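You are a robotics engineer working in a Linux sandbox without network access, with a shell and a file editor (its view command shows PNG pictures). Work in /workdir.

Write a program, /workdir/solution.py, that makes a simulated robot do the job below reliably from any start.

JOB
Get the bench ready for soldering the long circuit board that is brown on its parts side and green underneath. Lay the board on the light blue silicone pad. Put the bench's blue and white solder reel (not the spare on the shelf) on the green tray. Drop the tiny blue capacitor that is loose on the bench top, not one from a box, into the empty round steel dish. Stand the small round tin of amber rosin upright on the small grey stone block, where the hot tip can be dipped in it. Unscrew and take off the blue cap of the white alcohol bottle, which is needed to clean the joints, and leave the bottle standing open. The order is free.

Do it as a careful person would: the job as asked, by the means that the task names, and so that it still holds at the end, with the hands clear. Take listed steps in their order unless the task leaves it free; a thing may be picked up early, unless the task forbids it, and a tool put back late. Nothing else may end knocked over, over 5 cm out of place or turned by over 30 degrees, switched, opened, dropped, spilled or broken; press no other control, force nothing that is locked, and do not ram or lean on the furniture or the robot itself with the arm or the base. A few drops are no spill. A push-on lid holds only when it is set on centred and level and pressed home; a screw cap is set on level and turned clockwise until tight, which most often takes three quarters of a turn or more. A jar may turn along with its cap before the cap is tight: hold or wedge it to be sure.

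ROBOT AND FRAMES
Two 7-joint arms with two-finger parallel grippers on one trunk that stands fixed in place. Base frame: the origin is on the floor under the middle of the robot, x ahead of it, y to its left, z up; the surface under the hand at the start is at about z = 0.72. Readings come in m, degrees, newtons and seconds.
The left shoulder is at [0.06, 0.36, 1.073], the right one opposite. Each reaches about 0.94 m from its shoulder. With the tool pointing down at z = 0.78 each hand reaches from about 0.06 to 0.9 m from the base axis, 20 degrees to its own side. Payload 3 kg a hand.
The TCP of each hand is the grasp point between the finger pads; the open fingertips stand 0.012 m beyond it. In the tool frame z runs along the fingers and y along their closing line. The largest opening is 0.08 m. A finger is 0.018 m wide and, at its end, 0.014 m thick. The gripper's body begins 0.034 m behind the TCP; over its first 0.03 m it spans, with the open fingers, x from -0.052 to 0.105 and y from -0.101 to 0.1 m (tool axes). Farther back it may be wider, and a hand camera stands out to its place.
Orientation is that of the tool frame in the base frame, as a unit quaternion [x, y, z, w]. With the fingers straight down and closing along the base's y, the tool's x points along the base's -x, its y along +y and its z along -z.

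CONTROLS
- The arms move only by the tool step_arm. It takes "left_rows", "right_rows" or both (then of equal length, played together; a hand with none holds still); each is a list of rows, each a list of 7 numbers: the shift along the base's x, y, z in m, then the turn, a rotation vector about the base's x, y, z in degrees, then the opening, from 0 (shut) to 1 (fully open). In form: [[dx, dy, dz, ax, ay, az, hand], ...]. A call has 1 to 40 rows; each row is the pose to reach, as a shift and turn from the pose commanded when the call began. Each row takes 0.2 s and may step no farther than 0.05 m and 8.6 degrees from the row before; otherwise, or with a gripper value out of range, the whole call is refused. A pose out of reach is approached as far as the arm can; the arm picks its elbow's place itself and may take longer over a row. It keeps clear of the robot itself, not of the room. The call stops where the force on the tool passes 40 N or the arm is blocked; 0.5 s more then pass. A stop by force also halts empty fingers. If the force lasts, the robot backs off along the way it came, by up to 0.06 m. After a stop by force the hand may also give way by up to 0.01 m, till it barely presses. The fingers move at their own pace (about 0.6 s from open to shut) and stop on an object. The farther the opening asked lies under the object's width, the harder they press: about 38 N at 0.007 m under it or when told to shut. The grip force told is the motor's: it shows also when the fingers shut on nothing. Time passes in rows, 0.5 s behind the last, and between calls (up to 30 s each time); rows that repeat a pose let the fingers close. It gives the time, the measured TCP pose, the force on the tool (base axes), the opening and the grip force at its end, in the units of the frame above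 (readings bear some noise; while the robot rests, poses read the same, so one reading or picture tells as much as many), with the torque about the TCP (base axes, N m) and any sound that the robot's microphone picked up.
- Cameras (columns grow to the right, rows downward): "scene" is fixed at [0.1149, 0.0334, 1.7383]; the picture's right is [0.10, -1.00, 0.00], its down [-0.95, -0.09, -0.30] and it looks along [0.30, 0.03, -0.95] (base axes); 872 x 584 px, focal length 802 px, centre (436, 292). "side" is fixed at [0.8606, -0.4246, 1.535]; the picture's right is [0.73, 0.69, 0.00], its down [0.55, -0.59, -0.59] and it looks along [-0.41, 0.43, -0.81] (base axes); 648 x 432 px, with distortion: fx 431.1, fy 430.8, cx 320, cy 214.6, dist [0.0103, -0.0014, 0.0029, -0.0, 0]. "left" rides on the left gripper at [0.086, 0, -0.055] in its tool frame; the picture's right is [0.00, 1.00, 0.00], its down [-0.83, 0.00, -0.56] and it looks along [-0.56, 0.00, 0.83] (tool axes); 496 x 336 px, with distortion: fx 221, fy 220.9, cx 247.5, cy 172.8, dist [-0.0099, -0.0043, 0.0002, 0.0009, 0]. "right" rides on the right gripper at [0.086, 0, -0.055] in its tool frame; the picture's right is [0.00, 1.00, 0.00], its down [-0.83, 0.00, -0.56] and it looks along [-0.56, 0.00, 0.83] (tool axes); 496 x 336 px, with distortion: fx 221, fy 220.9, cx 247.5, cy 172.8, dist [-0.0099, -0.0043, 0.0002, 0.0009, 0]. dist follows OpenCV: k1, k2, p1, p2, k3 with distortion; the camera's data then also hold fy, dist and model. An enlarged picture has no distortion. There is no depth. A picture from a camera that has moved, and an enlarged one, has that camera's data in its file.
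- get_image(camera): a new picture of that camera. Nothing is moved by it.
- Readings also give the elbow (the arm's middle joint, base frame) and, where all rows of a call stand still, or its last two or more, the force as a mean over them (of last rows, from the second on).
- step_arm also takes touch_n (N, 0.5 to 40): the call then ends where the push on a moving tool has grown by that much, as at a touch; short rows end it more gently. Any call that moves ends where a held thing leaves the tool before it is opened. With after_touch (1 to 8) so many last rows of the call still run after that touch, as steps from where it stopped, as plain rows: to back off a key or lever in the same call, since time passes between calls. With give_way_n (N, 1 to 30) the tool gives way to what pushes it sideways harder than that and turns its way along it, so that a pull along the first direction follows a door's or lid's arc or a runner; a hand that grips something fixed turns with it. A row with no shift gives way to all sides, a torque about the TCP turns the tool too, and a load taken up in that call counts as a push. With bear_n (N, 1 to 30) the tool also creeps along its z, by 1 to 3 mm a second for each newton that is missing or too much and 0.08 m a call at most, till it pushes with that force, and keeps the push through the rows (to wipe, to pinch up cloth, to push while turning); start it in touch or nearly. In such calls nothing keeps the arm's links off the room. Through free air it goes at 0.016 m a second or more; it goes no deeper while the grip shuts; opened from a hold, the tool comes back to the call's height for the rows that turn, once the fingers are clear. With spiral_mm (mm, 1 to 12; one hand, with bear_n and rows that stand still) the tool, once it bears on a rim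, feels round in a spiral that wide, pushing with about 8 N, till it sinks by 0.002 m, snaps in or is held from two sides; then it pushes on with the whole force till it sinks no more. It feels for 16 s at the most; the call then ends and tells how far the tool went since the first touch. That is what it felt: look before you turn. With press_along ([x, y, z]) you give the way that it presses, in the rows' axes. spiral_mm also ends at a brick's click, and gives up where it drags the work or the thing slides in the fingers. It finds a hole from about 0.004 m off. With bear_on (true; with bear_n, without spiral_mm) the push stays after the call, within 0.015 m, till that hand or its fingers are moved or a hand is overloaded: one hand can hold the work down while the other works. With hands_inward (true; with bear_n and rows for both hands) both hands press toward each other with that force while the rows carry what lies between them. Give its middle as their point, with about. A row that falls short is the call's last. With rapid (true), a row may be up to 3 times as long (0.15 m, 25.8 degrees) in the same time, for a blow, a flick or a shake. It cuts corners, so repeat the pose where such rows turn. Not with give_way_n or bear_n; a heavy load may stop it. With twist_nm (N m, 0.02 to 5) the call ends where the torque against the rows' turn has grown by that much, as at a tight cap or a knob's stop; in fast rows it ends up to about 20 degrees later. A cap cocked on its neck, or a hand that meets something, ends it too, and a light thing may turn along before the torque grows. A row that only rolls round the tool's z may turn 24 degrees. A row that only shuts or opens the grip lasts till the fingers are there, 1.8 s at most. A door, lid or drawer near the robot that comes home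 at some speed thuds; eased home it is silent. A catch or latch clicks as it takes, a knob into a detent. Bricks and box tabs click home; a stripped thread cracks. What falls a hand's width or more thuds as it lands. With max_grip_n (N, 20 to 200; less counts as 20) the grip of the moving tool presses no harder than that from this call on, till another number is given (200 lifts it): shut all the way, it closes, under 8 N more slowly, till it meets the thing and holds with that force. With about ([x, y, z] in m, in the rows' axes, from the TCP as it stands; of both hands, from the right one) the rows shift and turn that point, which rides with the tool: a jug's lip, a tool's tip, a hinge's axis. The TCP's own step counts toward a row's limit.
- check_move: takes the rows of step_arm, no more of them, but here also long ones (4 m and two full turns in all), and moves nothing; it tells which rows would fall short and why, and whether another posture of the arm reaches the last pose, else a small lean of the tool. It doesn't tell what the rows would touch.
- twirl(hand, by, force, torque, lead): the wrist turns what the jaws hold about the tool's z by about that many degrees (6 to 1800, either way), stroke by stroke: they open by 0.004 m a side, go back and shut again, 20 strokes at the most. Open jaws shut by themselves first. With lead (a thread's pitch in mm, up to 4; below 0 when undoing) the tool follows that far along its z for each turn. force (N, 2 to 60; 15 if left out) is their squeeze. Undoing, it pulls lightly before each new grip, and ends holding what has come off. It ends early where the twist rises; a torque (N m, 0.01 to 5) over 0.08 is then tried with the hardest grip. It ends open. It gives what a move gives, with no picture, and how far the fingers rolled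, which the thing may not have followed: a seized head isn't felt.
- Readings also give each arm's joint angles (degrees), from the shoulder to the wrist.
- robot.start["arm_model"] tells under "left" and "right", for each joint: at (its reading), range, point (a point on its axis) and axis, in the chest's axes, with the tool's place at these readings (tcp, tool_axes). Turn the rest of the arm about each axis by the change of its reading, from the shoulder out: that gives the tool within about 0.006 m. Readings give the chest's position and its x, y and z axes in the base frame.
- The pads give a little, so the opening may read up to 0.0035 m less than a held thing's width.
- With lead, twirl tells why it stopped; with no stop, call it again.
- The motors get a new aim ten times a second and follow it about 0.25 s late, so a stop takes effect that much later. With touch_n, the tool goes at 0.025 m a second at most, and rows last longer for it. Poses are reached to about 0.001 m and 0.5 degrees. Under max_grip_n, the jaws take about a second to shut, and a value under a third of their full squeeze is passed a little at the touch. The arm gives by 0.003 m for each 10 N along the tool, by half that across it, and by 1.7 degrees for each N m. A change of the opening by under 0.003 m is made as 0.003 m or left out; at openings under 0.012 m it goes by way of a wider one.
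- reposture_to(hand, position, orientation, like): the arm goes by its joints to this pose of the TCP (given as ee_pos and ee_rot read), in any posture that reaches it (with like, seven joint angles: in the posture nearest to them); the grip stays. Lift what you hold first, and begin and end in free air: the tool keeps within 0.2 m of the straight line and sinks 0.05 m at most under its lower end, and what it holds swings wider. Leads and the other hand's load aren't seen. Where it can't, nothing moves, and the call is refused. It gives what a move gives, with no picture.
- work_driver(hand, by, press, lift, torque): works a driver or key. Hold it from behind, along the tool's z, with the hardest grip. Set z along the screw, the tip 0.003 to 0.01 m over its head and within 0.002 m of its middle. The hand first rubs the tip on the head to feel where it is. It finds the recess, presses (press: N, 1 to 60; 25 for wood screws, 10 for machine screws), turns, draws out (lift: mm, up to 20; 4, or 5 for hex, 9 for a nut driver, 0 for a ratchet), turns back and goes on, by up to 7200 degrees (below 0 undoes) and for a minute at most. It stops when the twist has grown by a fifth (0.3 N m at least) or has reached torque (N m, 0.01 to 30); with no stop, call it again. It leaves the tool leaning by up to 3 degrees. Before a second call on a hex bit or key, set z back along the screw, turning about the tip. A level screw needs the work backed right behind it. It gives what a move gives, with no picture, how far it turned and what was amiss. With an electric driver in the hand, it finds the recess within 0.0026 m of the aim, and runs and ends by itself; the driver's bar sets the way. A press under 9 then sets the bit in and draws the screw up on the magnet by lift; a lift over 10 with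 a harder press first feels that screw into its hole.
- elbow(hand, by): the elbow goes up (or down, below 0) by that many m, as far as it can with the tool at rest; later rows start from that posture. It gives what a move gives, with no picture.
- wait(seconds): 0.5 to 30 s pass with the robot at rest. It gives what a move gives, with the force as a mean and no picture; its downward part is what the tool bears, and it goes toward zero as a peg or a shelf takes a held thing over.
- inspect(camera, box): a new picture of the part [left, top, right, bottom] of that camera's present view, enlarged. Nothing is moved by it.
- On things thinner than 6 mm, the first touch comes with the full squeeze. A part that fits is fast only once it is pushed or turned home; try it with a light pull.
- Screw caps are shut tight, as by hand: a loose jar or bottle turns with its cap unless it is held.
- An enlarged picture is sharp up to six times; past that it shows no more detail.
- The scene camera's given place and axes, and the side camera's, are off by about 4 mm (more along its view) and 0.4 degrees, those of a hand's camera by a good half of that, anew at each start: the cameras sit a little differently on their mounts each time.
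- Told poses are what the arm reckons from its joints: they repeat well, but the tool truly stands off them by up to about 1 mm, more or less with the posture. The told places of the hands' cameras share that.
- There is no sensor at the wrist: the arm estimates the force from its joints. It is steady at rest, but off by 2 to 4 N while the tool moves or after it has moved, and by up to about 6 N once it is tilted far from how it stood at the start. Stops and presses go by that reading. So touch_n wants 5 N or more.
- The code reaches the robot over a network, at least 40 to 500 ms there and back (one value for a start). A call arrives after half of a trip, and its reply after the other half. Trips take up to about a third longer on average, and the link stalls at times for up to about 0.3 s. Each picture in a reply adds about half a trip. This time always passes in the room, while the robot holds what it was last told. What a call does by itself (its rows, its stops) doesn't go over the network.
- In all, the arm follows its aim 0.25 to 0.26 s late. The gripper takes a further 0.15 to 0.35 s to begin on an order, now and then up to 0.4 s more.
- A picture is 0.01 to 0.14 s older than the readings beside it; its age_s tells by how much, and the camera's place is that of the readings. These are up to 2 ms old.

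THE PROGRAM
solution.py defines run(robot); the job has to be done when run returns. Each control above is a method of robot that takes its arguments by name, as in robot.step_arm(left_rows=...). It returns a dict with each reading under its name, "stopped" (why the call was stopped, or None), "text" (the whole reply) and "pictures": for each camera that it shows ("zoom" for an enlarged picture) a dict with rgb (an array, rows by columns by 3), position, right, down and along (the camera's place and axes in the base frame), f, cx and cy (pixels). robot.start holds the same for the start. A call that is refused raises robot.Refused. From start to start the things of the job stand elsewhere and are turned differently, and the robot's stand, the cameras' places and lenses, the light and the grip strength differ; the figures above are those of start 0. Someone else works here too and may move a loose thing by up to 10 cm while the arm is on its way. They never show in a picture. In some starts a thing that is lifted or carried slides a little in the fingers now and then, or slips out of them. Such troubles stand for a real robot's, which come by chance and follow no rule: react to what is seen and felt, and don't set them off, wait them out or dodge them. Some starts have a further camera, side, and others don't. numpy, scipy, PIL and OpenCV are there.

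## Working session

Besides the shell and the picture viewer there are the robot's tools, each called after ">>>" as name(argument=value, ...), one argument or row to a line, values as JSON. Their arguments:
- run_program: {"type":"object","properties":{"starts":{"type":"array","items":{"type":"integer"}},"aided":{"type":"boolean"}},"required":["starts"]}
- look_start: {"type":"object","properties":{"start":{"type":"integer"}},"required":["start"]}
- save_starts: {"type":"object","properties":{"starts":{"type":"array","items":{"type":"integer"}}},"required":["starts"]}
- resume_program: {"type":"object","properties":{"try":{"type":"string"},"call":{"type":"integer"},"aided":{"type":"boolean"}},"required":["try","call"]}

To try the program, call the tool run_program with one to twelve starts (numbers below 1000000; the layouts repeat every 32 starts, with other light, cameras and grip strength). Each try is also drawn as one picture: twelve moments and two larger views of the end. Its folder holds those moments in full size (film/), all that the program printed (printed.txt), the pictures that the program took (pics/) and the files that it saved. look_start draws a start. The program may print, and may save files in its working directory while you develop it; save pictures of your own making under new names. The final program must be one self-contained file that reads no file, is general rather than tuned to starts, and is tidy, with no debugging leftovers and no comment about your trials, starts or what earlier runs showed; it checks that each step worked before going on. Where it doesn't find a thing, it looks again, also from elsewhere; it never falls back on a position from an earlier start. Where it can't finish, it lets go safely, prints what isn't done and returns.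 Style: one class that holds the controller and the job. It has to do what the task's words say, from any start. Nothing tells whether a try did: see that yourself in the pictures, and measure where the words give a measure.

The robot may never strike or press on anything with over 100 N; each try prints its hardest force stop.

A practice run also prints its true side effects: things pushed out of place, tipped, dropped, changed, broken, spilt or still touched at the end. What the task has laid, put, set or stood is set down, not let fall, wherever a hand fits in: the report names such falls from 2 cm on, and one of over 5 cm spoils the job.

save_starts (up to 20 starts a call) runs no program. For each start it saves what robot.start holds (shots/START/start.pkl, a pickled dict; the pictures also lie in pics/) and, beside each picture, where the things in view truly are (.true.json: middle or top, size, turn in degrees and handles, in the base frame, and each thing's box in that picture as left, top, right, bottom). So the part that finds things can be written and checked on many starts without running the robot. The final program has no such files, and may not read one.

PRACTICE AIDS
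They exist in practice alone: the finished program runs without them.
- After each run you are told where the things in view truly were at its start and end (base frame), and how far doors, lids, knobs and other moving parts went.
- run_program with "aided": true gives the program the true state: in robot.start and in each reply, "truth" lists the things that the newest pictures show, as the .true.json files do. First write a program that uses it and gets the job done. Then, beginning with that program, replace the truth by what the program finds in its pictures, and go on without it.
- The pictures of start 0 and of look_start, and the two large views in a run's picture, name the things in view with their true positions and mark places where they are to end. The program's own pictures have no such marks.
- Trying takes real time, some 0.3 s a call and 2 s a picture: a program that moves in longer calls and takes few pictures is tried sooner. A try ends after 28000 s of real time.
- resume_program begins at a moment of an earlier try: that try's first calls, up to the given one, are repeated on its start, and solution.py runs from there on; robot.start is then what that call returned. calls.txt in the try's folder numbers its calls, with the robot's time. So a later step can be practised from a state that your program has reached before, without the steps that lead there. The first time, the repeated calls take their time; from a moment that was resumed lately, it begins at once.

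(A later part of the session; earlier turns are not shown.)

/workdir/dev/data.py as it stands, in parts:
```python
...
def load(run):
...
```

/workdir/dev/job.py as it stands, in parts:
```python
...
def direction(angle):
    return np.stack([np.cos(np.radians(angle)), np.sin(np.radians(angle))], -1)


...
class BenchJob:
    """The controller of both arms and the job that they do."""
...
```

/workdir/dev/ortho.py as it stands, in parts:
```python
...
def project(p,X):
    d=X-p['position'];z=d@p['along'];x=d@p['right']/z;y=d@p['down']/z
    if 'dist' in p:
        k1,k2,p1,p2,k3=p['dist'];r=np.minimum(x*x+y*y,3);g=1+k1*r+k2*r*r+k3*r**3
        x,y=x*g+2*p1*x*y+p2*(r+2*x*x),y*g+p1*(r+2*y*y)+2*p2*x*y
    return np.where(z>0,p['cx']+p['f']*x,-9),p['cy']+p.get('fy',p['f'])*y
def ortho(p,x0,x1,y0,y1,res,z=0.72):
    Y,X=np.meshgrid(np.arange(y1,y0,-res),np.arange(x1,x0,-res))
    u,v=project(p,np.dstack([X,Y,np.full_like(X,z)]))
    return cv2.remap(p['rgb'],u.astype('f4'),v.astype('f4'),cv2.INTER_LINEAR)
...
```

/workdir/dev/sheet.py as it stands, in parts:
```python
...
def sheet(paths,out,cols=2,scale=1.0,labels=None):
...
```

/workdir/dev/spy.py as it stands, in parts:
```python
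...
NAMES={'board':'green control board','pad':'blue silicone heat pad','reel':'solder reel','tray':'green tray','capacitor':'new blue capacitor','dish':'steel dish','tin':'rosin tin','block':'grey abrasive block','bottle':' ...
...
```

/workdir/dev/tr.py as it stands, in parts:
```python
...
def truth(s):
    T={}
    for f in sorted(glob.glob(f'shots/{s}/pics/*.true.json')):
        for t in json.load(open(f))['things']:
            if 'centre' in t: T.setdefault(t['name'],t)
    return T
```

```bash
cd /workdir; cat dev/aided.py dev/spy.py dev/data.py dev/lg dev/sheet.py dev/tr.py dev/ortho.py
```

```text
from job import *
from spy import *
class Aided(BenchJob):
    bare=None
    def map_value(s,m,xy):
        t=s.things0['tray']; d=(xy-t.xy)@direction(t.yaw)
        return np.minimum(0.1-np.abs(d),0.35-np.abs(xy[...,1]))
    def true(s,n):
        t=s.robot.T[NAMES[n]]
        return SimpleNamespace(xy=np.array(t['centre'][:2])-(0.0125*direction(t['yaw']) if n=='reel' else 0),yaw=t['yaw']+(90 if n in('pad','block') else 0),foot=max(0,t['foot_top_z'][0]-0.72))
    def survey(s,cal=True):
        for arm,k in SIDES.items():
            s.park(s.other(arm)) if arm=='left' else None
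            s.opening[arm]=0.08
            if s.width(arm)<0.07: s.grip(arm,0.08)
            s.robot.tag='survey' if cal else 'final'
            for x,tilt in((0.48,25),(0.62,0)):
                s.swing(arm,s.station([x,0.22*k,1.14],0,tilt))
                s.look(arm,[0,0,296,200]);s.look(arm,[200,0,496,200])
            if cal:
                s.robot.tag='cal'
                for hd in(80,-10,-100,-170):
                    hd*=k
                    s.swing(arm,s.station([*(np.array([0.55,0.15*k])-0.1*direction(hd)),1.06],hd,10))
                    s.look(arm,[100,20,396,220])
                s.robot.tag='fingers'
                s.look(arm,[110,150,386,336])
            s.park(arm)
        s.robot.tag='scene';s.robot.get_image(camera='scene')
        if cal:
            s.things={n:s.true(n) for n in SHAPES if n!='cap'}; s.things0=dict(s.things)
    def sight(s,arm,n):
        s.robot.tag='sight '+n;t=s.things[n]
        s.look_at(arm,np.array([*t.xy,BENCH+t.foot+SHAPES[n][1]]),SHAPES[n][0][0]+0.03)
        s.things[n]=s.true(n);return True
    def sight_load(s,arm,n):
        s.robot.tag='load '+n
        s.look_at(arm,s.position(arm),SHAPES[n][0][0]+0.02)
    def search(s,n):
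        s.robot.tag='search '+n;s.robot.get_image(camera='scene');s.things[n]=s.true(n)
    def plan_carry(s,n,f):
        t=time.time();p=super().plan_carry(n,f);s.robot.log('PLAN',n,p and {k:np.round(v,2).tolist() if k!='arm' else v for k,v in vars(p).items()},'%.1fs'%(time.time()-t));return p
    def plan_opening(s,f):
        t=time.time();p=super().plan_opening(f);s.robot.log('PLAN bottle',p and (p.holder,p.heading,round(p.mark,2),np.degrees(p.hold_joints).round(),np.degrees(p.turn_joints).round()),'%.1fs'%(time.time()-t));return p
def run(robot):
    t=time.time();Aided(Spy(robot)).run();print('real %.0f s'%(time.time()-t))
"""practice wrapper: logs calls and true movements"""
import numpy as np,time,pickle,cv2
NAMES={'board':'green control board','pad':'blue silicone heat pad','reel':'solder reel','tray':'green tray','capacitor':'new blue capacitor','dish':'steel dish','tin':'rosin tin','block':'grey abrasive block','bottle':'alcohol bottle','cap':'alcohol bottle cap'}
class Spy:
    def __init__(s,robot):
        s.r=robot;s.start=robot.start;s.Refused=robot.Refused;s.T={};s.n=0;s.f=open('log.txt','w');s.last=robot.start;s.note(robot.start);s.t0=time.time();s.tag='';s.k=0
    def log(s,*a): print(*a,file=s.f,flush=True)
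    def note(s,r):
        for t in r.get('truth',None) or []:
            if 'centre' in t and 'yaw' in t:
                o=s.T.get(t['name']);s.T[t['name']]=t
                if o and t['name']!='bulged capacitor' and (np.abs(np.subtract(o['centre'],t['centre'])).max()>0.0015 or abs(o['yaw']-t['yaw'])>3 or abs(o['tilt']-t['tilt'])>2):
                    s.log('      *',t['name'],t['centre'],t['yaw'],t['tilt'])
    def __getattr__(s,name):
        def call(**k):
            s.n+=1
            try: r=getattr(s.r,name)(**k)
            except s.Refused as e:
                s.log(s.n,name,'REFUSED',str(e)[:200]);raise
            if 'clock' in r:
                s.last=r
                h=k.get('hand') or('left' if 'left_rows' in k else 'right')
                ex=[l[:170] for l in r['text'].split('\n') if not l.startswith(('clock','left_','right_','chest')) and 'joints allow' not in l]
                ex=[('TOUCH '+l[11:17] if 'as much as was asked' in l else l) for l in ex]
                s.log(s.n,'%.0f'%r['clock'],name[:4],h[0],len(k.get(h+'_rows',[])),r[h+'_ee_pos'],'F',r[h+'_contact_force'],'w',r[h+'_gripper_width'],'%.0f'%r[h+'_finger_force'],'q',' '.join('%.0f'%a for a in r[h+'_joint angles']),*ex)
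            else: s.log(s.n,name,k.get('camera',''),s.tag,r['text'][:10] if name=='inspect' else r['text'][:200])
            s.note(r)
            for c,p in r['pictures'].items():
                p=dict(p);p['rgb']=cv2.imencode('.png',p['rgb'])[1]
                pickle.dump(dict(pic=p,cam=k.get('camera'),tag=s.tag,n=s.n,T={a:s.T.get(b) for a,b in NAMES.items()},reading={a:b for a,b in s.last.items() if a.startswith(('left_','right_'))}),open('pics.pkl','ab'))
            return r
        return call
import pickle,cv2,glob,numpy as np
def load(run):
    out=[]
    with open(run+'/pics.pkl','rb') as f:
        while True:
            try: d=pickle.load(f)
            except EOFError: break
            d['pic']['rgb']=cv2.imdecode(d['pic']['rgb'],1); d['run']=run; out.append(d)
    return out
#!/bin/sh
sed 's/ step / /; s/, /,/g; s/alcohol //; s/green control //; s/np.float64//g' $1/log.txt | cut -c1-${2:-150}
import sys,cv2,numpy as np
def sheet(paths,out,cols=2,scale=1.0,labels=None):
    ims=[]
    for i,p in enumerate(paths):
        im=cv2.imread(p) if isinstance(p,str) else p.copy()
        im=cv2.resize(im,None,fx=scale,fy=scale,interpolation=cv2.INTER_AREA if scale<1 else cv2.INTER_CUBIC)
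        if labels: cv2.putText(im,str(labels[i]),(5,18),cv2.FONT_HERSHEY_SIMPLEX,0.6,(0,255,255),2)
        ims.append(im)
    h=max(i.shape[0] for i in ims);w=max(i.shape[1] for i in ims)
    rows=(len(ims)+cols-1)//cols
    S=np.zeros((rows*h,cols*w,3),np.uint8)
    for k,im in enumerate(ims):
        S[k//cols*h:k//cols*h+im.shape[0],k%cols*w:k%cols*w+im.shape[1]]=im
    cv2.imwrite(out,S)
import json,glob,pickle,numpy as np
def truth(s):
    T={}
    for f in sorted(glob.glob(f'shots/{s}/pics/*.true.json')):
        for t in json.load(open(f))['things']:
            if 'centre' in t: T.setdefault(t['name'],t)
    return T
import numpy as np,cv2,pickle
def project(p,X):
    d=X-p['position'];z=d@p['along'];x=d@p['right']/z;y=d@p['down']/z
    if 'dist' in p:
        k1,k2,p1,p2,k3=p['dist'];r=np.minimum(x*x+y*y,3);g=1+k1*r+k2*r*r+k3*r**3
        x,y=x*g+2*p1*x*y+p2*(r+2*x*x),y*g+p1*(r+2*y*y)+2*p2*x*y
    return np.where(z>0,p['cx']+p['f']*x,-9),p['cy']+p.get('fy',p['f'])*y
def ortho(p,x0,x1,y0,y1,res,z=0.72):
    Y,X=np.meshgrid(np.arange(y1,y0,-res),np.arange(x1,x0,-res))
    u,v=project(p,np.dstack([X,Y,np.full_like(X,z)]))
    return cv2.remap(p['rgb'],u.astype('f4'),v.astype('f4'),cv2.INTER_LINEAR)
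def load(s): return pickle.load(open(f'/workdir/shots/{s}/start.pkl','rb'))
```

```bash
cd /workdir; ls -la runs/008_start0 runs/007_start11 view | head -60; cd dev; python -c "
from data import *
D=load('../runs/008_start0')
for d in D: print(d['n'],d['cam'],d['tag'],d['pic']['rgb'].shape,np.round(d['pic']['position'],3),round(d['pic']['f']))
print(D[0]['T'])
print(D[0]['pic'].keys())
"
```

```text
runs/007_start11:
total 10748
drwxr-xr-x  4 agent agent    4096 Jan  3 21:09 .
drwxr-xr-x 13 agent agent    4096 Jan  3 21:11 ..
-rw-r--r--  1 agent agent    2811 Jan  1  1970 calls.txt
drwxr-xr-x  2 agent agent    4096 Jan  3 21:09 film
-rw-r--r--  1 agent agent 1851283 Jan  1  1970 film.png
-rw-r--r--  1 agent agent   14050 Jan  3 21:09 log.txt
drwxr-xr-x  2 agent agent    4096 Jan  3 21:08 pics
-rw-r--r--  1 agent agent 9105675 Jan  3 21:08 pics.pkl
-rw-r--r--  1 agent agent    1066 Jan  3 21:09 printed.txt
-rw-r--r--  1 agent agent     108 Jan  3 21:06 solution.py

runs/008_start0:
total 13348
drwxr-xr-x  4 agent agent     4096 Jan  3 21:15 .
drwxr-xr-x 13 agent agent     4096 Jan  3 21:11 ..
-rw-r--r--  1 agent agent     3486 Jan  1  1970 calls.txt
drwxr-xr-x  2 agent agent     4096 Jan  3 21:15 film
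-rw-r--r--  1 agent agent  1755694 Jan  1  1970 film.png
-rw-r--r--  1 agent agent    16462 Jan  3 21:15 log.txt
drwxr-xr-x  2 agent agent     4096 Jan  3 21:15 pics
-rw-r--r--  1 agent agent 11851765 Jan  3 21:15 pics.pkl
-rw-r--r--  1 agent agent       68 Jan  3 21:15 printed.txt
-rw-r--r--  1 agent agent      108 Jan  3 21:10 solution.py

view:
total 21488
drwxr-xr-x 2 agent agent    4096 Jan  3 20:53 .
drwxr-xr-x 8 agent agent    4096 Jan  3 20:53 ..
-rw-r--r-- 1 agent agent 1862703 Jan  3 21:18 a.png
-rw-r--r-- 1 agent agent  476244 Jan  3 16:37 b.png
-rw-r--r-- 1 agent agent 5067582 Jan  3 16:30 s0.png
-rw-r--r-- 1 agent agent 5054357 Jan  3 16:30 s1.png
-rw-r--r-- 1 agent agent 4819301 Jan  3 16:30 s2.png
-rw-r--r-- 1 agent agent 4703311 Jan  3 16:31 s3.png
3 left survey (331, 496, 3) [0.48  0.219 1.14 ] 351
4 left survey (331, 496, 3) [0.48  0.219 1.14 ] 353
6 left survey (331, 496, 3) [0.62  0.219 1.139] 351
7 left survey (331, 496, 3) [0.62  0.219 1.139] 353
9 left cal (331, 496, 3) [0.533 0.051 1.059] 360
11 left cal (331, 496, 3) [0.451 0.167 1.06 ] 360
13 left cal (331, 496, 3) [0.566 0.248 1.059] 360
15 left cal (331, 496, 3) [0.648 0.168 1.06 ] 360
16 left fingers (331, 496, 3) [0.648 0.169 1.06 ] 387
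19 right survey (331, 496, 3) [ 0.48  -0.223  1.139] 351
20 right survey (331, 496, 3) [ 0.48  -0.222  1.139] 353
22 right survey (331, 496, 3) [ 0.621 -0.222  1.139] 351
23 right survey (331, 496, 3) [ 0.621 -0.221  1.14 ] 353
25 right cal (331, 496, 3) [ 0.531 -0.052  1.06 ] 360
27 right cal (331, 496, 3) [ 0.452 -0.17   1.06 ] 360
29 right cal (331, 496, 3) [ 0.568 -0.248  1.06 ] 360
31 right cal (331, 496, 3) [ 0.648 -0.165  1.059] 360
32 right fingers (331, 496, 3) [ 0.648 -0.166  1.059] 387
34 scene scene (584, 872, 3) [0.115 0.033 1.738] 802
37 left sight reel (331, 496, 3) [ 0.553 -0.008  0.893] 501
43 left sight tray (331, 496, 3) [ 0.522 -0.274  0.895] 236
44 left load reel (331, 496, 3) [ 0.522 -0.274  0.895] 360
49 left sight reel (331, 496, 3) [ 0.523 -0.273  0.894] 498
54 right sight tin (331, 496, 3) [0.475 0.106 0.876] 519
60 right sight block (331, 496, 3) [ 0.647 -0.184  0.89 ] 586
61 right load tin (331, 496, 3) [ 0.647 -0.184  0.89 ] 383
66 right sight tin (331, 496, 3) [ 0.647 -0.184  0.89 ] 519
71 left sight capacitor (331, 496, 3) [0.471 0.116 0.893] 784
77 left sight dish (331, 496, 3) [0.478 0.364 0.899] 356
78 left load capacitor (331, 496, 3) [0.478 0.364 0.899] 618
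83 left sight capacitor (331, 496, 3) [0.478 0.364 0.899] 792
88 right sight board (331, 496, 3) [0.358 0.018 0.871] 218
95 right sight pad (331, 496, 3) [ 0.515 -0.179  0.879] 379
96 right load board (331, 496, 3) [ 0.515 -0.179  0.879] 209
102 right sight board (331, 496, 3) [ 0.516 -0.178  0.879] 218
107 left sight bottle (331, 496, 3) [0.502 0.124 1.031] 594
111 right sight bottle (331, 496, 3) [0.5   0.008 1.021] 519
114 right sight bottle (331, 496, 3) [0.5   0.008 1.022] 519
148 right sight cap (331, 496, 3) [0.46  0.197 0.897] 602
152 right sight bottle (331, 496, 3) [0.5   0.007 1.022] 519
156 left final (331, 496, 3) [0.48  0.218 1.139] 351
157 left final (331, 496, 3) [0.48  0.218 1.139] 353
159 left final (331, 496, 3) [0.62  0.219 1.14 ] 351
160 left final (331, 496, 3) [0.62  0.219 1.139] 353
164 right final (331, 496, 3) [ 0.48  -0.222  1.139] 351
165 right final (331, 496, 3) [ 0.48  -0.222  1.139] 353
167 right final (331, 496, 3) [ 0.621 -0.221  1.139] 351
168 right final (331, 496, 3) [ 0.621 -0.222  1.139] 353
170 scene scene (584, 872, 3) [0.115 0.033 1.738] 802
{'board': {'name': 'green control board', 'centre': [0.382, 0.1, 0.728], 'size': [0.176, 0.05, 0.016], 'yaw': 72.0, 'tilt': 0, 'foot_top_z': [0.72, 0.736]}, 'pad': {'name': 'blue silicone heat pad', 'centre': [0.454, -0.119, 0.724], 'size': [0.062, 0.09, 0.008], 'yaw': 45.0, 'tilt': 0, 'foot_top_z': [0.72, 0.728]}, 'reel': {'name': 'solder reel', 'centre': [0.542, -0.064, 0.73], 'size': [0.07, 0.045, 0.02], 'yaw': -92.0, 'tilt': 0, 'foot_top_z': [0.72, 0.74]}, 'tray': {'name': 'green tray', 'centre': [0.478, -0.275, 0.727], 'size': [0.166, 0.124, 0.015], 'yaw': 6.0, 'tilt': 0, 'foot_top_z': [0.72, 0.735]}, 'capacitor': {'name': 'new blue capacitor', 'centre': [0.509, 0.138, 0.726], 'size': [0.01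, 0.01, 0.012], 'yaw': 145.0, 'tilt': 0, 'foot_top_z': [0.72, 0.731]}, 'dish': {'name': 'steel dish', 'centre': [0.435, 0.375, 0.736], 'size': [0.08, 0.078, 0.033], 'yaw': -1.0, 'tilt': 0, 'foot_top_z': [0.72, 0.753]}, 'tin': {'name': 'rosin tin', 'centre': [0.557, 0.128, 0.732], 'size': [0.04, 0.04, 0.024], 'yaw': -54.0, 'tilt': 0, 'foot_top_z': [0.72, 0.744]}, 'block': {'name': 'grey abrasive block', 'centre': [0.73, -0.205, 0.727], 'size': [0.036, 0.04, 0.014], 'yaw': 145.0, 'tilt': 0, 'foot_top_z': [0.72, 0.734]}, 'bottle': {'name': 'alcohol bottle', 'centre': [0.502, 0.013, 0.781], 'size': [0.052, 0.052, 0.122], 'yaw': 179.0, 'tilt': 0, 'foot_top_z': [0.72, 0.842]}, 'cap': {'name': 'alcohol bottle cap', 'centre': [0.502, 0.013, 0.838], 'size': [0.031, 0.03, 0.014], 'yaw': 179.0, 'tilt': 0, 'foot_top_z': [0.831, 0.845]}}
dict_keys(['position', 'right', 'down', 'along', 'f', 'cx', 'cy', 'age_s', 'rgb'])
```

View /workdir/start0/pics/000_scene.png

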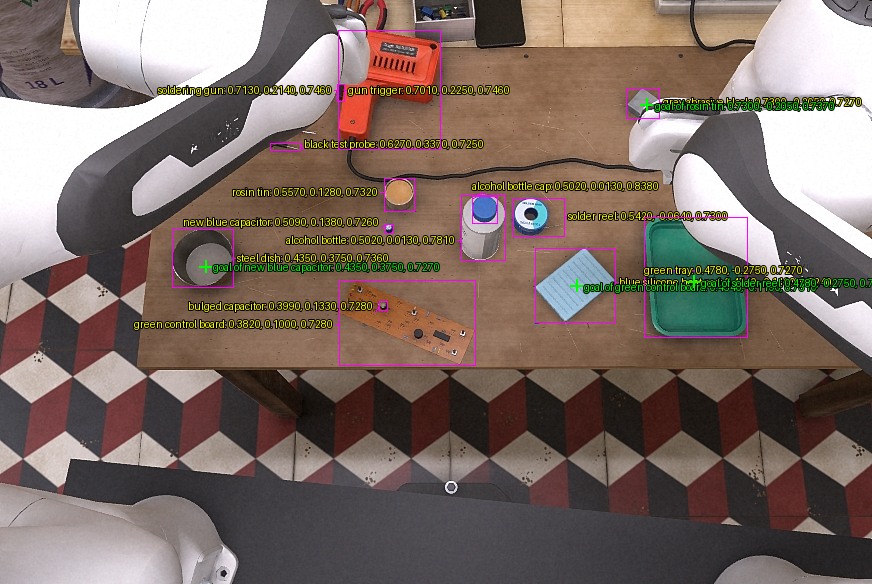

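```bash
cd /workdir/dev; python -c "
from data import *; from sheet import *
D=load('../runs/008_start5')
ims=[d['pic']['rgb'][...,::-1] for d in D if d['tag']=='survey']
ims=[ims[i] for i in (2,3,6,7,0,1,4,5)]
sheet(ims,'../view/a.png',4,0.8)
print([ (d['pic']['along'],d['pic']['cx'],d['pic']['cy']) for d in D if d['tag']=='survey'])
cv2.imwrite('../view/b.png',[d['pic']['rgb'][...,::-1] for d in D if d['tag']=='scene'][0])
"
```

```text
[(array([ 0.1612, -0.0028, -0.9869]), 414.4, 286.4), (array([ 0.1616, -0.0035, -0.9869]), 80.9, 286.4), (array([ 0.5621, -0.0036, -0.827 ]), 414.4, 286.4), (array([ 0.5631, -0.0036, -0.8264]), 80.9, 286.4), (array([ 0.1617,  0.0021, -0.9868]), 414.4, 286.4), (array([ 0.1619,  0.002 , -0.9868]), 80.9, 286.4), (array([ 0.5587,  0.0019, -0.8294]), 414.4, 286.4), (array([ 0.5587,  0.002 , -0.8294]), 80.9, 286.4)]
```

View /workdir/view/a.png

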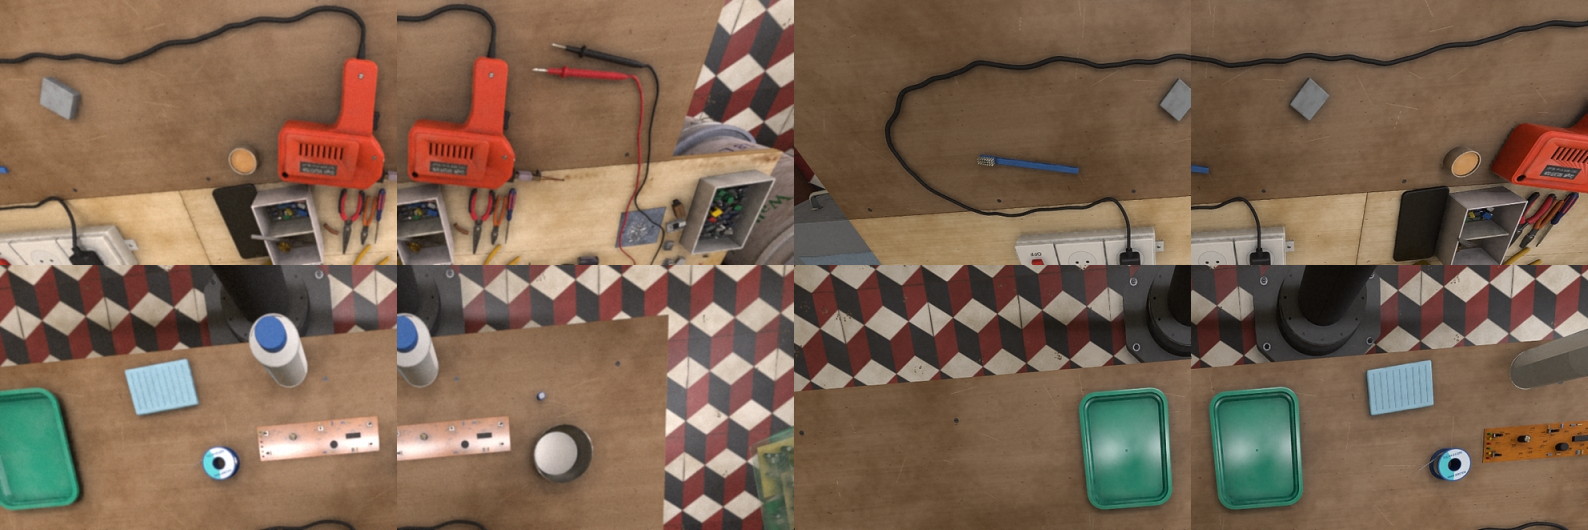

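View /workdir/view/b.png

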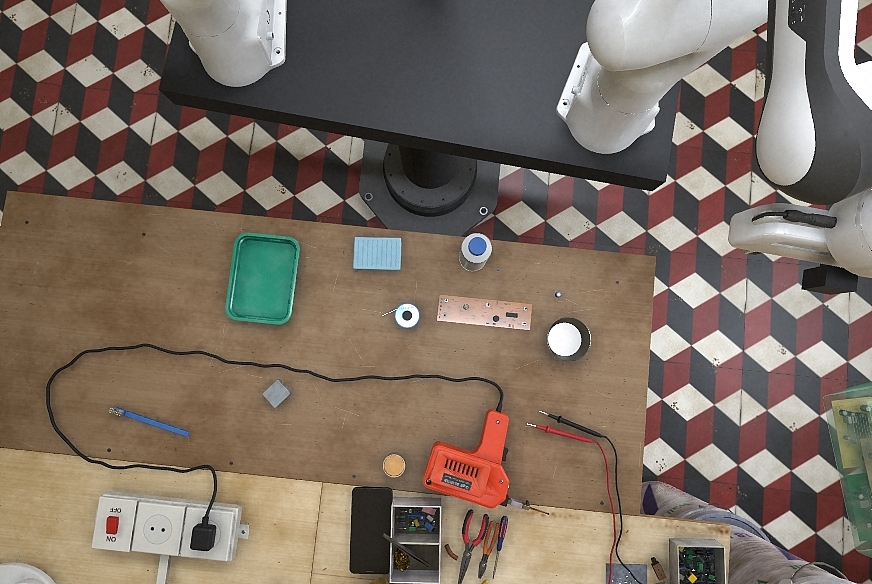

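```bash
cd /workdir; cat > dev/cs.py <<'E'
import sys; sys.path.insert(0,'dev')
from tr import *; from ortho import *; from sheet import *
from spy import NAMES
H=dict(board=.003,pad=.008,reel=.02,tray=.004,capacitor=.008,dish=.02,tin=.022,block=.014,cap=.125)
R=dict(board=.05,pad=.05,reel=.04,tray=.09,capacitor=.02,dish=.06,tin=.04,block=.04,cap=.04)
rows={n:[] for n in H}
allnames={}
for s in range(40):
    T=truth(s);S=load(s)
    for k,t in T.items(): allnames.setdefault(k,[]).append(t['centre']+t['size'])
    for c in('left','right'):
        p=S['pictures'][c];p={k:(np.array(v) if isinstance(v,list) else v) for k,v in p.items()}
        for n in H:
            t=T.get(NAMES[n])
            if not t: continue
            x,y=t['centre'][:2]
            u,v=project(p,np.array([x,y,.72+H[n]]))
            if 30<u<466 and 20<v<215:
                r=R[n];rows[n].append(ortho(p,x-r,x+r,y-r,y+r,r/30,.72+H[n])[:60,:60,::-1])
ims=[]
for n in H:
    r=rows[n][:26];print(n,len(rows[n]));ims+=r+[np.zeros((60,60,3),'u1')]*(26-len(r))
sheet(ims,'view/a.png',26)
for k,v in allnames.items():
    v=np.array(v);print(k,len(v),v[:,:3].min(0),v[:,:3].max(0),v[0,3:])
E
python dev/cs.py
```

```text
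Traceback (most recent call last):
  File "/workdir/dev/cs.py", line 10, in <module>
    for k,t in T.items(): allnames.setdefault(k,[]).append(t['centre']+t['size'])
                                                                       ~^^^^^^^^
KeyError: 'size'
```

View /workdir/view/a.png

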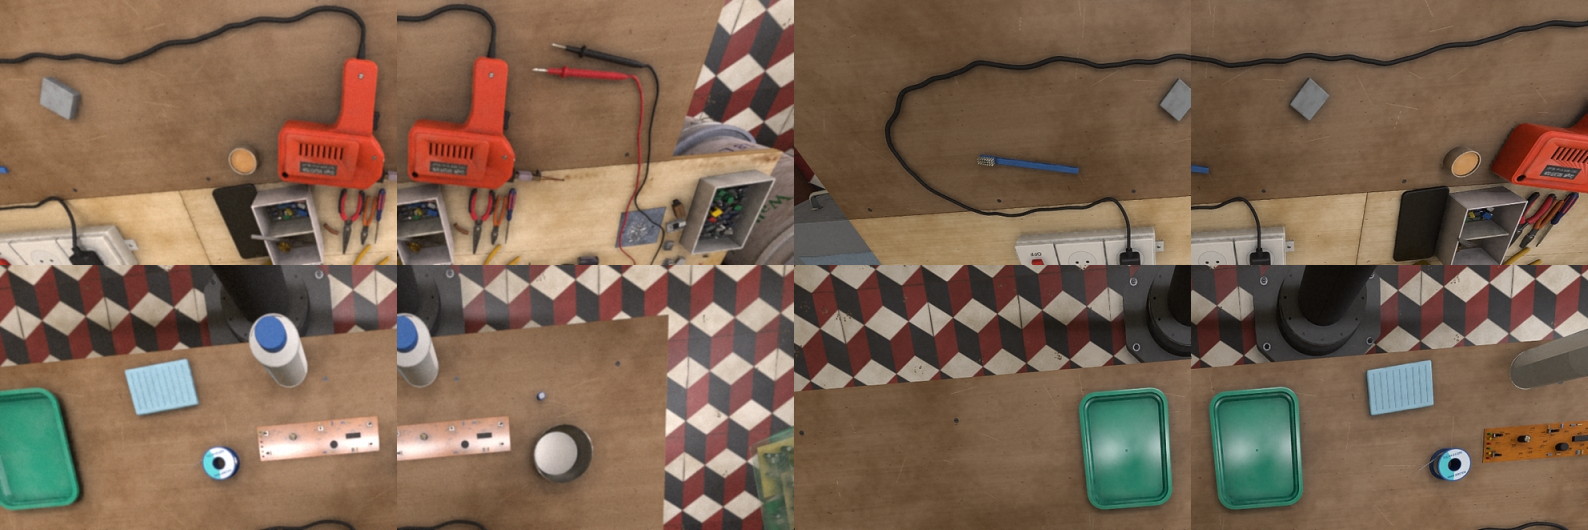

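```bash
cd /workdir; sed -i "s/t\['centre'\]+t\['size'\]/t['centre']+t.get('size',[0,0,0])/" dev/cs.py; python dev/cs.py
```

```text
board 23
pad 15
reel 42
tray 23
capacitor 30
dish 19
tin 48
block 44
cap 25
green control board 40 [ 0.336 -0.029  0.728] [0.578 0.331 0.728] [0.176 0.05  0.016]
blue silicone heat pad 40 [ 0.337 -0.22   0.724] [0.568 0.146 0.724] [0.062 0.09  0.008]
solder reel 40 [ 0.374 -0.24   0.73 ] [0.681 0.054 0.73 ] [0.07  0.045 0.02 ]
new blue capacitor 38 [ 0.327 -0.013  0.726] [0.772 0.496 0.726] [0.01  0.01  0.012]
steel dish 40 [0.319 0.105 0.736] [0.688 0.44  0.736] [0.08  0.078 0.033]
rosin tin 40 [ 0.481 -0.35   0.732] [0.905 0.128 0.732] [0.04  0.04  0.024]
grey abrasive block 40 [ 0.523 -0.425  0.727] [ 0.921 -0.018  0.727] [0.036 0.04  0.014]
alcohol bottle 40 [ 0.315 -0.22   0.781] [0.641 0.228 0.781] [0.052 0.052 0.122]
alcohol bottle cap 39 [ 0.315 -0.22   0.838] [0.641 0.228 0.838] [0.031 0.03  0.014]
green tray 37 [ 0.401 -0.353  0.727] [ 0.643 -0.199  0.727] [0.166 0.124 0.015]
gun trigger 38 [0.659 0.097 0.746] [0.855 0.304 0.746] [0. 0. 0.]
bulged capacitor 26 [0.369 0.035 0.728] [0.583 0.33  0.728] [0.01  0.01  0.012]
black test probe 37 [0.592 0.221 0.725] [0.778 0.415 0.725] [0.123 0.008 0.01 ]
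red test probe 38 [0.611 0.2   0.725] [0.799 0.397 0.725] [0.123 0.008 0.01 ]
soldering gun 26 [0.67  0.085 0.746] [0.867 0.293 0.746] [0.231 0.159 0.053]
soldering gun cord 29 [ 0.587 -0.412  0.725] [ 0.785 -0.212  0.725] [0. 0. 0.]
cleaning brush 7 [ 0.709 -0.51   0.727] [ 0.848 -0.407  0.727] [0.15  0.012 0.015]
eraser 1 [0.814 0.111 0.734] [0.814 0.111 0.734] [0.024 0.013 0.006]
soldering gun plug 2 [ 0.818 -0.413  0.757] [ 0.888 -0.259  0.757] [0.036 0.04  0.043]
blue screwdriver 2 [0.858 0.133 0.726] [0.889 0.166 0.726] [0.109 0.012 0.014]
```

View /workdir/view/a.png

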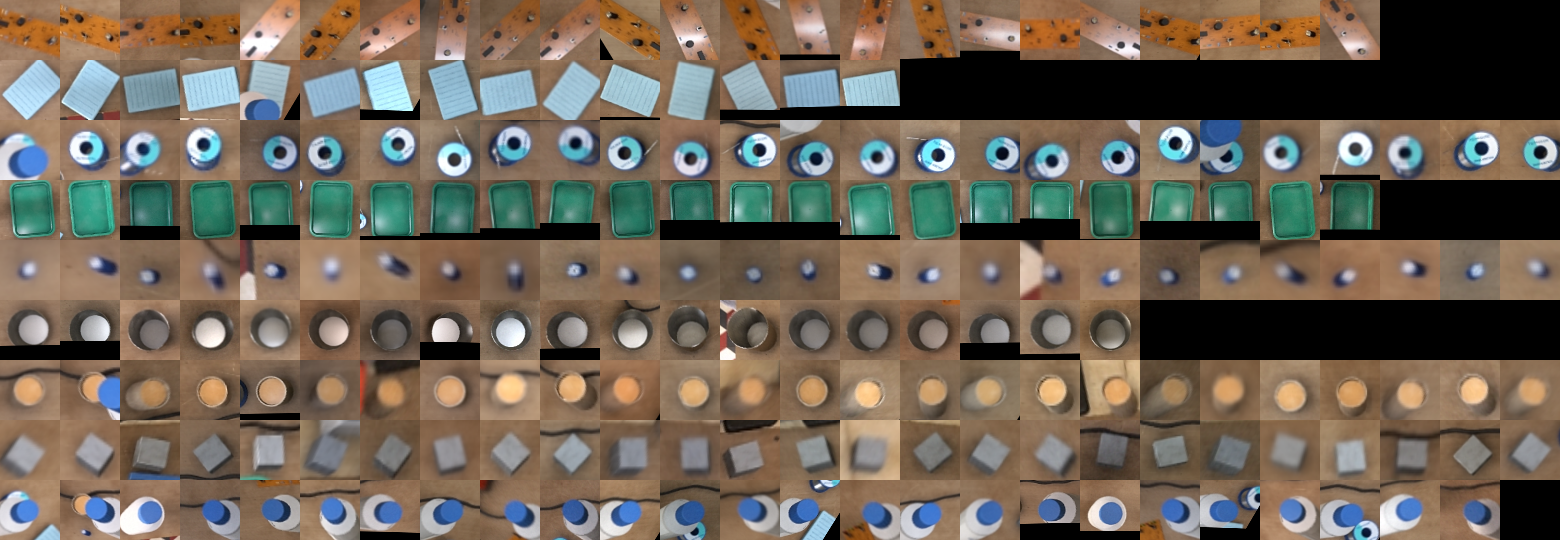

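```bash
cd /workdir; dev/lg runs/008_start5 210 | grep -n -A14 "PLAN bottle" | head -40; cat > dev/t1.py <<'E'
import sys; sys.path.insert(0,'/workdir/dev')
from job import *
import pickle
class R: pass
r=R(); r.start=pickle.load(open('/workdir/shots/5/start.pkl','rb'))
j=BenchJob(r)
print(np.degrees(j.chain['left'].limits).round().tolist())
print(j.chain['left'].point.round(3), j.chain['left'].axis.round(2))
E
python dev/t1.py
```

```text
149:PLAN bottle ('left',(105.0),(-1.15),array([-14., 34.,  1.,155., 93., 85.,-10.]),array([ 61., 26., -2.,122., 67., 24., 74.])) 0.3s
150-119 186 r 5 [0.3886,0.0207,0.9996] F [0.3,1.4,-0.7] w 0.0597 0 q 43 -2 6 133 1 50 -51
151-120 189 repo r 0 [0.3598,-0.5202,1.0997] F [-0.1,2.2,0.0] w 0.0597 0 q -29 -39 1 150 1 69 -29
152-121 194 repo l 0 [0.3543,0.2219,1.0] F [-0.4,0.1,-0.3] w 0.0186 0 q 78 -93 -97 152 163 -25 -82
153-122 196 l 3 [0.3532,0.2212,0.9398] F [-1.3,-0.5,-0.3] w 0.08 0 q 78 -98 -107 149 154 -26 -85
154-123 inspect left sight bottle 2.66 times
155-124 198 l 9 [0.3524,0.2214,0.8587] F [-1.6,0.8,0.4] w 0.08 0 q 82 -99 -124 140 164 -27 -111 left hand out of reach,approached as far as the arm can: row 6 (row 6: joint 2,5 at its end (1 is at the shoulder); sh
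156-125 201 repo r 0 [0.3834,0.1118,0.9993] F [0.1,1.0,-0.6] w 0.0597 0 q 44 4 9 130 43 35 93 the left forearm leant on something,up to 13 N stops so far: 1
157-126 202 r 3 [0.3833,0.1105,0.9324] F [0.1,1.6,0.5] w 0.0458 0 q 43 11 10 131 51 28 85 stops so far: 1
158-127 inspect right sight bottle 2.35 times
159-128 204 l 25 [0.3538,0.2208,0.8568] F [-2.0,0.5,-0.1] w 0.08 0 q 83 -99 -124 140 163 -27 -110 left hand out of reach,approached as far as the arm can: row 3 (row 3: joint 2,5 at its end (1 is at the shoulder); 
160-129 206 l 3 [0.3539,0.2209,0.8568] F [-1.9,0.6,-0.2] w 0.0 30 q 83 -99 -124 140 163 -27 -110 hardest press of base,trunk or arm so far: 39 N stops so far: 2
161-130 inspect right sight bottle 2.35 times
162-131 207 r 3 [0.3833,0.1105,0.9325] F [-0.1,2.1,0.1] w 0.0458 0 q 43 11 10 131 51 28 85 hardest press of base,trunk or arm so far: 39 N stops so far: 2
163-132 208 r 2 [0.3835,0.1101,0.958] F [1.1,1.7,-0.6] w 0.0458 0 q 43 8 10 131 48 30 88 hardest press of base,trunk or arm so far: 39 N stops so far: 2
--
169:PLAN bottle ('left',(30.0),(-1.39),array([  5., 50., -0.,105., 37.,105., 14.]),array([ 55., 27.,  1.,123.,-76., 13.,-82.])) 0.3s
170-138 220 r 4 [0.3903,0.0796,1.0011] F [-0.1,1.7,-0.1] w 0.0458 0 q 40 0 9 134 44 36 90 hardest press of base,trunk or arm so far: 39 N stops so far: 3
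171-139 224 repo r 0 [0.3598,-0.5203,1.1] F [0.6,1.3,-0.2] w 0.0458 0 q -29 -39 1 151 1 69 -28 hardest press of base,trunk or arm so far: 39 N stops so far: 3
172-140 226 repo l 0 [0.4246,0.192,1.0] F [-2.7,0.8,-0.6] w 0.08 0 q 3 24 1 114 39 119 25 hardest press of base,trunk or arm so far: 39 N stops so far: 3
173-141 228 l 3 [0.4241,0.1925,0.9398] F [-3.4,-0.9,0.2] w 0.08 0 q 3 30 1 114 38 114 22 hardest press of base,trunk or arm so far: 39 N stops so far: 3
174-142 inspect left sight bottle 2.68 times
175-143 230 l 9 [0.4242,0.1928,0.7901] F [-2.3,-0.7,1.0] w 0.08 0 q 4 50 2 106 36 104 15 hardest press of base,trunk or arm so far: 39 N stops so far: 3
176-144 233 repo r 0 [0.3253,0.1353,0.9994] F [0.8,1.2,0.9] w 0.0458 0 q 53 1 9 136 -44 22 -111 hardest press of base,trunk or arm so far: 39 N stops so far: 3
177-145 235 r 3 [0.3256,0.1345,0.9322] F [-0.4,0.9,0.9] w 0.0458 0 q 60 9 -0 136 -59 17 -96 hardest press of base,trunk or arm so far: 39 N stops so far: 3
178-146 inspect right sight bottle 2.35 times
179-147 238 l 15 [0.3724,0.1633,0.7844] F [-1.4,0.5,0.7] w 0.08 0 q 7 47 2 116 39 98 13 hardest press of base,trunk or arm so far: 39 N stops so far: 3
180-148 240 l 3 [0.3724,0.1634,0.7844] F [-1.5,0.6,0.7] w 0.0496 40 q 7 47 2 116 39 98 13 hardest press of base,trunk or arm so far: 39 N stops so far: 3
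181-149 inspect right sight bottle 2.37 times
182-150 242 r 7 [0.3678,0.1619,0.8709] F [0.7,0.9,1.5] w 0.0458 0 q 65 25 -1 118 -49 39 -66 hardest press of base,trunk or arm so far: 39 N stops so far: 3
183-151 245 r 14 [0.3684,0.1622,0.846] F [0.3,1.1,0.3] w 0.0458 0 q 65 28 -1 117 -51 37 -64 hardest press of base,trunk or arm so far: 39 N stops so far: 3
[[-164.0, 164.0], [-99.0, 99.0], [-164.0, 164.0], [27.0, 174.0], [-164.0, 164.0], [-33.0, 179.0], [-209.0, 119.0]]
[[ 0.06   0.36   1.073]
 [ 0.06   0.36   1.073]
 [-0.013  0.346  1.38 ]
 [ 0.066  0.358  1.4  ]
 [ 0.428  0.412  1.258]
 [ 0.428  0.412  1.258]
 [ 0.516  0.426  1.151]] [[ 0.    0.   -1.  ]
 [-0.18  0.98  0.  ]
 [ 0.23  0.04 -0.97]
 [-0.15  0.99  0.01]
 [-0.83 -0.13  0.55]
 [-0.15  0.99  0.  ]
 [-0.   -0.    1.  ]]
```

```bash
cd /workdir/dev; cat > v1.py <<'E'
import sys
from data import *; from sheet import *; from ortho import project
from job import direction
name,tag,h,R=sys.argv[1],sys.argv[2],float(sys.argv[3]),float(sys.argv[4])
ims=[]
for run in sorted(glob.glob('../runs/00[78]*')):
    for d in load(run):
        if d['tag']==tag:
            t=d['T'][name];c=np.array(t['centre'][:2])-(0.0125*direction(t['yaw']) if name=='reel' else 0)
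            a,b=np.meshgrid(np.linspace(-R,R,220),np.linspace(R,-R,220))
            X=c+a[...,None]*direction(t['yaw'])+b[...,None]*direction(t['yaw']+90)
            p={k:(np.array(v) if isinstance(v,list) else v) for k,v in d['pic'].items()}
            u,v=project(p,np.dstack([X,np.full_like(a,t['foot_top_z'][0]+h)]))
            ims.append(cv2.remap(p['rgb'],u.astype('f4'),v.astype('f4'),1)[...,::-1])
sheet(ims[:14],'../view/a.png',7)
E
python v1.py reel "sight reel" 0.02 0.055
```

```text
(no output)
```

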